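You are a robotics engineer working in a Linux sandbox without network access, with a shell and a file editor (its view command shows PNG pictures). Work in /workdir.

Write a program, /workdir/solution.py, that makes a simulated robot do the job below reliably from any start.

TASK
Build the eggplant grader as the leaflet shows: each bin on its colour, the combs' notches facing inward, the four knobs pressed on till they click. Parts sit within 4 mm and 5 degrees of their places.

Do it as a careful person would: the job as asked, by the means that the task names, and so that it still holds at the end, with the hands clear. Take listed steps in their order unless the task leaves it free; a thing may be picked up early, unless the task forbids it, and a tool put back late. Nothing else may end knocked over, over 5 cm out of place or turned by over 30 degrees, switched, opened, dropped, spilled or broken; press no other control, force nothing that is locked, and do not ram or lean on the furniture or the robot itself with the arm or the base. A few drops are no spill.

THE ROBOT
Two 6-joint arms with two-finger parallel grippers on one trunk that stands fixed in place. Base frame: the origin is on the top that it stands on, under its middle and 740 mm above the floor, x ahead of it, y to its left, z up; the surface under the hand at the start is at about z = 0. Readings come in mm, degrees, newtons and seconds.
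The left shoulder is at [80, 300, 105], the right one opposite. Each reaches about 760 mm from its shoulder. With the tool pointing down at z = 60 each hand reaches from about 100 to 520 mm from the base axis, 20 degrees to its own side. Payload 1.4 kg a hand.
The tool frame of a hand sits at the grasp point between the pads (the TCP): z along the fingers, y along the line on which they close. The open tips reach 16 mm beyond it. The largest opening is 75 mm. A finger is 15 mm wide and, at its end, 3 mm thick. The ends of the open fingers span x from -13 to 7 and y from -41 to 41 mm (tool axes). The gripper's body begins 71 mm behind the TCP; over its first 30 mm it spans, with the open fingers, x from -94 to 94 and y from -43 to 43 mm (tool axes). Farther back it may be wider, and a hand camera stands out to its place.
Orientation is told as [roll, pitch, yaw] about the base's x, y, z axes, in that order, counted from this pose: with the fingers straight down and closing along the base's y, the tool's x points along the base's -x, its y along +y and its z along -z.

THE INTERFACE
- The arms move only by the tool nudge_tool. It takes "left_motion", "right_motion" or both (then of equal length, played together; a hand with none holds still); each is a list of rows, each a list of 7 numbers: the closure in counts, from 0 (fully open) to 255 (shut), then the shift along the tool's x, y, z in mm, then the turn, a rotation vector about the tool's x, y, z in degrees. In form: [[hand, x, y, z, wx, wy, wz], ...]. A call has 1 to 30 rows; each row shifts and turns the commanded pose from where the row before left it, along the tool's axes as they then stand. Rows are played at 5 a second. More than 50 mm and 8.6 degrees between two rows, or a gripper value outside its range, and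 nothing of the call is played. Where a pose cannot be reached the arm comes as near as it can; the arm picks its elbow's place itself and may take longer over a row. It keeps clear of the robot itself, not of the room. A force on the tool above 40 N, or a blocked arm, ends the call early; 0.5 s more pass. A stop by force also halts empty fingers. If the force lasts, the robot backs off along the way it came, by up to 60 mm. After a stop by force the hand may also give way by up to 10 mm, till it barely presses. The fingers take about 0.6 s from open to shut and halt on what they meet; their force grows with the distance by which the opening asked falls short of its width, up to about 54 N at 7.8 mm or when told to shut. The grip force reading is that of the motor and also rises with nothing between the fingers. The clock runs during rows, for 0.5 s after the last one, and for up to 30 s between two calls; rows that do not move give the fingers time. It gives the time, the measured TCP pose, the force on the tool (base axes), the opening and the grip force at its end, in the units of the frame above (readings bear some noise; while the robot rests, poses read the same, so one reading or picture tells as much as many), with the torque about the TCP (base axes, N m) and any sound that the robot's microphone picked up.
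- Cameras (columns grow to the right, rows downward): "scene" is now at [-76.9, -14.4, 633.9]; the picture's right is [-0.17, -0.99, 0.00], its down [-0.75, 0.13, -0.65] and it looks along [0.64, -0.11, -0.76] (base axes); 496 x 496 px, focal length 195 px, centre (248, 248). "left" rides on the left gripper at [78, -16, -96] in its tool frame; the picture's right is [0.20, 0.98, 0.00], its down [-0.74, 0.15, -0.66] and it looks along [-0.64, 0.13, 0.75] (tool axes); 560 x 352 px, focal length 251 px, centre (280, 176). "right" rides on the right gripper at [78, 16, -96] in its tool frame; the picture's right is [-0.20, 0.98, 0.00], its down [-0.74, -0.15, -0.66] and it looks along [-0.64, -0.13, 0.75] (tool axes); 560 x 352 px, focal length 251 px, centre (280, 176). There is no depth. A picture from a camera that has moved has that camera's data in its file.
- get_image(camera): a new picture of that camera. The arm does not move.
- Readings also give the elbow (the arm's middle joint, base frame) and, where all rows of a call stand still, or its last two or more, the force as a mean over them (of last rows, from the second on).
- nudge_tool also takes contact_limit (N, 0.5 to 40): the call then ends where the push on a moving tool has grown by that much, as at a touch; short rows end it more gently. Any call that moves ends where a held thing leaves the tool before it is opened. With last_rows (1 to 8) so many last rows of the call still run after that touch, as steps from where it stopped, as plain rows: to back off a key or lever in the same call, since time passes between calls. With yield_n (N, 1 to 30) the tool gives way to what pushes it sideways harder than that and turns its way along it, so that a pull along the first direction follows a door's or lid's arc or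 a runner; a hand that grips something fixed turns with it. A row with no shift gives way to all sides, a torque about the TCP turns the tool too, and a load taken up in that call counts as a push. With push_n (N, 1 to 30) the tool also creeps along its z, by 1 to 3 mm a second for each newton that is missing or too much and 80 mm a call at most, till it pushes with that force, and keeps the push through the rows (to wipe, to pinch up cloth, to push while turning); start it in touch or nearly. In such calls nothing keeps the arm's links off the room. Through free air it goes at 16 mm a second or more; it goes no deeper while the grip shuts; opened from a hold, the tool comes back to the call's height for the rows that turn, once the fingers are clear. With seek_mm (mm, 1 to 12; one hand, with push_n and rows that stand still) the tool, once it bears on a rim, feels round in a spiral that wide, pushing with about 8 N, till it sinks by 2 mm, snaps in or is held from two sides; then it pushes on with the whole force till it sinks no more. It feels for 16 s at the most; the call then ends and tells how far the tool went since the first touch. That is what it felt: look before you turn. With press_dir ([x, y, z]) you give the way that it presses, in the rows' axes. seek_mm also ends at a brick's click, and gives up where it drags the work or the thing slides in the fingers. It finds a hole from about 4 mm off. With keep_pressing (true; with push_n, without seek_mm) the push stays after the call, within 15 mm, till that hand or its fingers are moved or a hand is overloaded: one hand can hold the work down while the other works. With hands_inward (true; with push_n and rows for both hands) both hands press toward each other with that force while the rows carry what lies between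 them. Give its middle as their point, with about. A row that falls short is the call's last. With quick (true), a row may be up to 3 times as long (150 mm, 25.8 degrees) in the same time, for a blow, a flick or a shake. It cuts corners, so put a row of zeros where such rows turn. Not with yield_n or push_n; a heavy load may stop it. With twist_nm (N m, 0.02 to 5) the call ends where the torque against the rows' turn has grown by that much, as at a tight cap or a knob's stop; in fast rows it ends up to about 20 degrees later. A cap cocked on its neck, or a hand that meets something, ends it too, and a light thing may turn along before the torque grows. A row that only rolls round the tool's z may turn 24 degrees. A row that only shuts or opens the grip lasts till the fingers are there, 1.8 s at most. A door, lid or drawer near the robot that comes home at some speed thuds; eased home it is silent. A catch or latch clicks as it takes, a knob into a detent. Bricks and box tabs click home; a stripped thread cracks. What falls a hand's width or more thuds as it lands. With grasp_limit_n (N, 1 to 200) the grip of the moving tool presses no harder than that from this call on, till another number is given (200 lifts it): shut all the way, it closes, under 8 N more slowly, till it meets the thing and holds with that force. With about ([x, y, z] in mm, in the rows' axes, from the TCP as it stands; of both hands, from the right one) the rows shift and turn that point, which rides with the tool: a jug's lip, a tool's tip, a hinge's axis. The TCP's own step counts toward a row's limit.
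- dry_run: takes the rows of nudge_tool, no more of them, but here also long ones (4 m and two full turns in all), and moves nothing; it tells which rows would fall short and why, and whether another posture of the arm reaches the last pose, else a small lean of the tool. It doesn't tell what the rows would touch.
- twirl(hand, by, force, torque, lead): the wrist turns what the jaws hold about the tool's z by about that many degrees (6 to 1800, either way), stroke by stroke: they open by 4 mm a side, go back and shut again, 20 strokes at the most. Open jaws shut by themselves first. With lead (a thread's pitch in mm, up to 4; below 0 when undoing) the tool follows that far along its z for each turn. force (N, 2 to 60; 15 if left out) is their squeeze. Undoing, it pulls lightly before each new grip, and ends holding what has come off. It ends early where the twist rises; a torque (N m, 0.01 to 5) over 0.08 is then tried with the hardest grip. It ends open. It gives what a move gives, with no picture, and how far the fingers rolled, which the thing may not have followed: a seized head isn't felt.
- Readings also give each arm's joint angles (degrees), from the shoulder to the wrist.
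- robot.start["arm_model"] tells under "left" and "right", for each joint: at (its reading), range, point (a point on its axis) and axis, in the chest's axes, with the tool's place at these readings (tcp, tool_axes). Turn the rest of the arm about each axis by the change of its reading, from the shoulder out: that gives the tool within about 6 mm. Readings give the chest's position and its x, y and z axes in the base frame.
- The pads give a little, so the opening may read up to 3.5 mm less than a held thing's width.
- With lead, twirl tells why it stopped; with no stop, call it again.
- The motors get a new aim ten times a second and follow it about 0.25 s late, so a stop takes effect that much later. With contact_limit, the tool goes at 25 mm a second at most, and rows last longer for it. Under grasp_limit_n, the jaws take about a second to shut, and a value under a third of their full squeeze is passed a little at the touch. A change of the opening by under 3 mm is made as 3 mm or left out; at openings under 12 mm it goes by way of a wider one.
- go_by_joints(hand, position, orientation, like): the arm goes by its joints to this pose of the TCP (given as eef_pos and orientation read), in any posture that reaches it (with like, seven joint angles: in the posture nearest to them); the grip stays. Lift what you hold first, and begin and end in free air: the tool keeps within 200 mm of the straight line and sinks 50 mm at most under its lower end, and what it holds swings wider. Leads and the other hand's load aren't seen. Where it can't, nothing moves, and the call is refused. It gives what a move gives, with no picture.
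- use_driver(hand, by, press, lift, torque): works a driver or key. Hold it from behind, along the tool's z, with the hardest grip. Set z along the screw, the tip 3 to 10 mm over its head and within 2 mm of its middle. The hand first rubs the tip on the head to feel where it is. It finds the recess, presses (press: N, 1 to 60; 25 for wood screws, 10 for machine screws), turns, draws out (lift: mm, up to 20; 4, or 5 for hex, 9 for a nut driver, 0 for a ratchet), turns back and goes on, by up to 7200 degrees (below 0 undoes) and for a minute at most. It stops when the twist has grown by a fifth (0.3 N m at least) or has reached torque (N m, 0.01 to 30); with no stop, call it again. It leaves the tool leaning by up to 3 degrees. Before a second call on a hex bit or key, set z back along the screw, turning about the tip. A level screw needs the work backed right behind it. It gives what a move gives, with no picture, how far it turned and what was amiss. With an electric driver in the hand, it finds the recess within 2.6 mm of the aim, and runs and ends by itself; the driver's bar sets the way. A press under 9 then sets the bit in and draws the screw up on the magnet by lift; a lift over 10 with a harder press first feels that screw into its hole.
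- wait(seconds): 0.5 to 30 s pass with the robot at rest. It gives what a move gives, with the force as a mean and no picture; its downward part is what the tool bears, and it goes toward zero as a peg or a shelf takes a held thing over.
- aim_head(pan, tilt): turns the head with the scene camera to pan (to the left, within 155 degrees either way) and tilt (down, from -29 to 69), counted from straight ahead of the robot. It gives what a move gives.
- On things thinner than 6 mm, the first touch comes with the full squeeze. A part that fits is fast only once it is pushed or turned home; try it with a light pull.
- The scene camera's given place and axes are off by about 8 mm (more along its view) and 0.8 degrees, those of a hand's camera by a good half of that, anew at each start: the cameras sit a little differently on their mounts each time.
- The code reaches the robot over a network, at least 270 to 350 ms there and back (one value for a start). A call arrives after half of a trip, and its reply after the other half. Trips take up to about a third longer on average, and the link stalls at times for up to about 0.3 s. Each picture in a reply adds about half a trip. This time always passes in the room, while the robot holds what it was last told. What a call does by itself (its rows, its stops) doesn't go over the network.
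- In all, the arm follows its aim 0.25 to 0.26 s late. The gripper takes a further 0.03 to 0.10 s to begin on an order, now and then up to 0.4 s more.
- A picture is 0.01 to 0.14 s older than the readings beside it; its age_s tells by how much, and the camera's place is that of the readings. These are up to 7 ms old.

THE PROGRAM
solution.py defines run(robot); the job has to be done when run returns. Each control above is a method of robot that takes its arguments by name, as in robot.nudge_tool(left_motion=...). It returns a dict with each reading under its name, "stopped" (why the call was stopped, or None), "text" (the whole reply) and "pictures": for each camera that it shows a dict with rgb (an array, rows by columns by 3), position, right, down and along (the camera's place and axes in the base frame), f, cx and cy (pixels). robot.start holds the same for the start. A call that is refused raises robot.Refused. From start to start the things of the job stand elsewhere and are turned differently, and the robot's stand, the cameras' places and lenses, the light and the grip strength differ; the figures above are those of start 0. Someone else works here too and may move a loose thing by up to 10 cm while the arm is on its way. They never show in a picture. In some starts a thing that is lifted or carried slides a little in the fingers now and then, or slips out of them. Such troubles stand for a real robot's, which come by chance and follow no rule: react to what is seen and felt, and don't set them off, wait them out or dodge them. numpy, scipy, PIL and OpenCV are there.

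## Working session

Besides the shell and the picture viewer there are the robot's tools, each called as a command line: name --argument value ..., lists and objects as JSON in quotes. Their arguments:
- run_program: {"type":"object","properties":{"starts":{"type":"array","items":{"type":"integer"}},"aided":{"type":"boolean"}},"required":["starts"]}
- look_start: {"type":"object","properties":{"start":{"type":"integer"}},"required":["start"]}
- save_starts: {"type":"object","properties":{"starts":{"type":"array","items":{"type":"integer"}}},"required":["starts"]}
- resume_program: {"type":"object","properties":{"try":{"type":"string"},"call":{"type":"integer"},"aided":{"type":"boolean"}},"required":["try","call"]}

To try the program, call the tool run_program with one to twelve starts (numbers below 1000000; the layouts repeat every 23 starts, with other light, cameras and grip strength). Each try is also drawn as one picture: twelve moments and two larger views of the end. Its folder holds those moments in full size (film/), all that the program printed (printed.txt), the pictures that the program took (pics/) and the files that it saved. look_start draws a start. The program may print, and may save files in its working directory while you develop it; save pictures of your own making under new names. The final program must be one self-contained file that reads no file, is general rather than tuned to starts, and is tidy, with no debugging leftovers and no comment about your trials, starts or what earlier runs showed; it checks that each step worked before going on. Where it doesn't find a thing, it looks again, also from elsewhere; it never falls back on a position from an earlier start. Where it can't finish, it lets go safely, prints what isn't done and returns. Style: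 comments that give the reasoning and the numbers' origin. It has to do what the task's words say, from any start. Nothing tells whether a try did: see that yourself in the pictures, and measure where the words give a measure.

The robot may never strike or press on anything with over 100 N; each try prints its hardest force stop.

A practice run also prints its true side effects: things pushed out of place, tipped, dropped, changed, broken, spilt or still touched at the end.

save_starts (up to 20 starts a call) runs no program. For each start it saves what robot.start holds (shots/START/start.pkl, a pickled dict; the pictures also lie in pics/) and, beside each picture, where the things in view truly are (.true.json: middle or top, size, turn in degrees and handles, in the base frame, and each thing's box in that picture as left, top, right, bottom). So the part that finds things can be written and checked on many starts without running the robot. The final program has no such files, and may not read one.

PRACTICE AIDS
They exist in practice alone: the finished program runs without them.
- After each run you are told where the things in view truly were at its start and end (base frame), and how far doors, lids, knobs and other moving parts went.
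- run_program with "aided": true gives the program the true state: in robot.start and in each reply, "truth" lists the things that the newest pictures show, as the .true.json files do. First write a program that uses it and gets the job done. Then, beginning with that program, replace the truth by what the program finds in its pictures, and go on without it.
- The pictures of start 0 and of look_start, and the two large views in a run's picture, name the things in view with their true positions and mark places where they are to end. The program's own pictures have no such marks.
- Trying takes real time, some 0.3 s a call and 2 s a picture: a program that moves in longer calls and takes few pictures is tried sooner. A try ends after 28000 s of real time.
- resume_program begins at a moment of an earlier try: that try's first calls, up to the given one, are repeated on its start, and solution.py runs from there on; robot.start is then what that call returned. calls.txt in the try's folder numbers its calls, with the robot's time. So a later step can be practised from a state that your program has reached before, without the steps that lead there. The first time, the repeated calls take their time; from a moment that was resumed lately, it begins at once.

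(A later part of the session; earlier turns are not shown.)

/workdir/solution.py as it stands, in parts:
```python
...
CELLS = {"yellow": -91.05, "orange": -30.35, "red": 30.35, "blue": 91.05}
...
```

```bash
cd /workdir && cat > /tmp/m.py <<'E'
import numpy as np
D={
196:((306,-101,-82),[(293,-11),(303,-71),(309,-131),(318,-193)],(287,37),(326,-239)),
197:((353,-108,-84),[(345,-18),(351,-79),(358,-137),(363,-199)],(340,30),(367,-246)),
198:((355,-102,-90),[(356,-11),(356,-71),(356,-131),(355,-193)],(355,37),(355,-241)),
199:((392,-107,-86),[(386,-17),(390,-77),(393,-137),(398,-196)],(384,31),(401,-246)),
200:((355,-102,-90),[(356,-12),(354,-73),(355,-132),(355,-194)],(355,37),(355,-241)),
201:((354,-98,-89),[(353,-7),(355,-68),(355,-128),(357,-188)],(353,41),(356,-237)),
202:((355,-102,-90),[(354,-10),(357,-72),(356,-132),(356,-194)],(355,37),(355,-241)),
203:((339,-81,-90),[(338,10),(339,-50),(341,-111),(342,-173)],(338,58),(341,-220)),
204:((355,-102,-90),[(355,-12),(356,-71),(356,-134),(356,-192)],(355,37),(356,-241)),
205:((355,-102,-90),[(356,-11),(357,-72),(355,-132),(354,-194)],(355,37),(355,-241)),
206:((328,-86,-91),[(331,6),(330,-55),(328,-115),(325,-179)],(332,54),(325,-225)),
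254:((327,-106,-96),[(336,-15),(331,-76),(321,-136),(316,-196)],(342,32),(312,-245))}
import sys;sys.path.insert(0,'.')
import solution as S
print(S.CELLS,S.SLOT)
want=list(S.CELLS.values())+[-S.SLOT,S.SLOT]
for k,(b,bins,t,s) in D.items():
    a=np.radians(b[2]);R=np.array([[np.cos(a),np.sin(a)],[-np.sin(a),np.cos(a)]])
    P=(np.array(bins+[t,s])-b[:2])@R.T
    print(k,np.round(np.hypot(P[:,0]-want,P[:,1]),1))
E
python3 /tmp/m.py; grep -n "def holds" -A14 solution.py; grep -n "def found" -A6 solution.py; grep -n "def inspect" -A50 solution.py
```

```text
{'yellow': -91.05, 'orange': -30.35, 'red': 30.35, 'blue': 91.05} 139.2
196 [0.4 1.2 1.2 2.  0.4 0.6]
197 [1.6 1.7 2.2 0.7 1.6 0.7]
198 [1.  1.2 1.7 0.  0.2 0.2]
199 [0.9 0.3 1.2 1.9 1.9 0.7]
200 [1.5 1.7 0.4 1.  0.2 0.2]
201 [0.6 1.6 0.6 1.8 1.4 0.5]
202 [1.4 2.  1.1 1.4 0.2 0.2]
203 [1.  0.6 2.  3.1 1.  2. ]
204 [1.  1.2 1.9 1.4 0.2 1. ]
205 [1.  2.  0.4 1.4 0.2 0.2]
206 [1.7 1.6 1.4 2.4 1.8 0.6]
254 [0.7 0.8 2.8 1.6 0.6 0.7]
2013:    def holds(self, T):
2014-        """Whether a part at T is in it: on a rim it would be higher by the whole depth, or tilted."""
2015-        miss = min((self.miss(T @ turned) for turned in (np.eye(4), HALF_TURN)), key=np.linalg.norm)
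2016-        aside = miss[:, :2].mean(0, keepdims=True) if self.roomy else miss[:, :2]      # a bin may be yawed in its cell
2017-        return (np.hypot(*(aside / self.TOLERANCE).T).max() < 1 and np.abs(miss[:, 2]).max() < max(0.6 * self.depth, 3.0)
2018-                and T[:3, 2] @ self.pose()[:3, 2] > np.cos(np.radians(self.TILT)))
2019-
2020-    def ends_in(self, T):
2021-        """How many of the ends, from the first on, have gone in with the part at T."""
2022-        return int(np.cumprod(self.miss(T)[:, 2] < max(self.depth - 2.4, 3.0)).sum())
2023-
2024-
2025-class RodSeat(Seat):
2026-    """Between a pocket of the tall comb and the one across from it, wherever the combs stand."""
2027-
1057:    def found(self):
1058-        return self.anchor is not None and (not isinstance(self.parent, Thing) or self.parent.found())
1059-
1060-    def forget(self):
1061-        if self.found():
1062-            self.last_pose = self.pose()
1063-        self.parent = self.anchor = None
2626:    def inspect(self, seats, votes=None):
2627-        """Look the seats over till the pictures agree, and empty those whose part is not in place.
2628-
2629-        votes: what earlier pictures told of each.  Where a click was heard, that tells it better than any.
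2630-        """
2631-        def undecided(seat):
2632-            return abs(sum(votes[seat])) < (2 if -1 in votes[seat] else 1)
2633-
2634-        votes = {seat: (votes or {}).get(seat, []) for seat in seats if not seat.clicks}
2635-        self.world.at_work = [seat.parent.root() for seat in seats[:1]]
2636-        doubters = {seat: [] for seat in votes}    # pictures from the same side err alike
2637-        for seat in list(votes) * 3:
2638-            middle = apply(seat.pose(), seat.part.shape.hull()).mean(0)
2639-            eye = undecided(seat) and self.scout.look_at(middle, seat.part, doubters[seat][-1:])
2640-            for other in filter(undecided, votes) if eye else ():
2641-                votes[other].append(self.world.verdict(eye, other.part, other))
2642-                doubters[other] += [eye.camera()[:3, 3]] * (votes[other][-1] < 0)
2643-        for seat in votes:
2644-            if sum(votes[seat]) < 0:
2645-                print(f"the {seat.part.name} is not in its place")
2646-                seat.part.forget()
2647-                seat.part = None
2648-            else:
2649-                seat.part.missed = False
2650-
2651-    def free_hands(self):
2652-        """Put down on the table what a hand still holds, or note that it is gone."""
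2653-        for arm in self.world.arms:
2654-            part = arm.held
2655-            if part and arm.gripping():
2656-                arm.lift = part.grips.weight
2657-                arm.go(self.planner.way_out(arm, arm.pose(), 25), step=5, free=False)
2658-                spot = self.planner.put_down_spot(arm)
2659-                if not spot:
2660-                    raise Mishap(f"no room to put the {part.name} down")
2661-                self.put(part, arm, spot)
2662-                part.forget()                      # it may not be the way up that it is believed to be
2663-            elif part:
2664-                part.forget()
2665-                arm.held, arm.lift = None, 0.0
2666-                arm.open_to(part.grips.wide)
2667-                arm.go(self.planner.way_out(arm, arm.pose(), 25), free=False)
2668-
2669-    def lower_and_let_go(self, arm):
2670-        """The last resort for a held part: straight down till it touches something."""
2671-        part = arm.held
2672-        height = apply(part.pose(), part.shape.hull())[:, 2].min()
2673-        arm.go(raised(arm.pose(), -height), step=5, free=False, contact_limit=6)
2674-        arm.held, arm.lift = None, 0.0
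2675-        arm.open_to(part.grips.wide)
2676-        arm.go(backed(arm.pose()), step=6, free=False)
```

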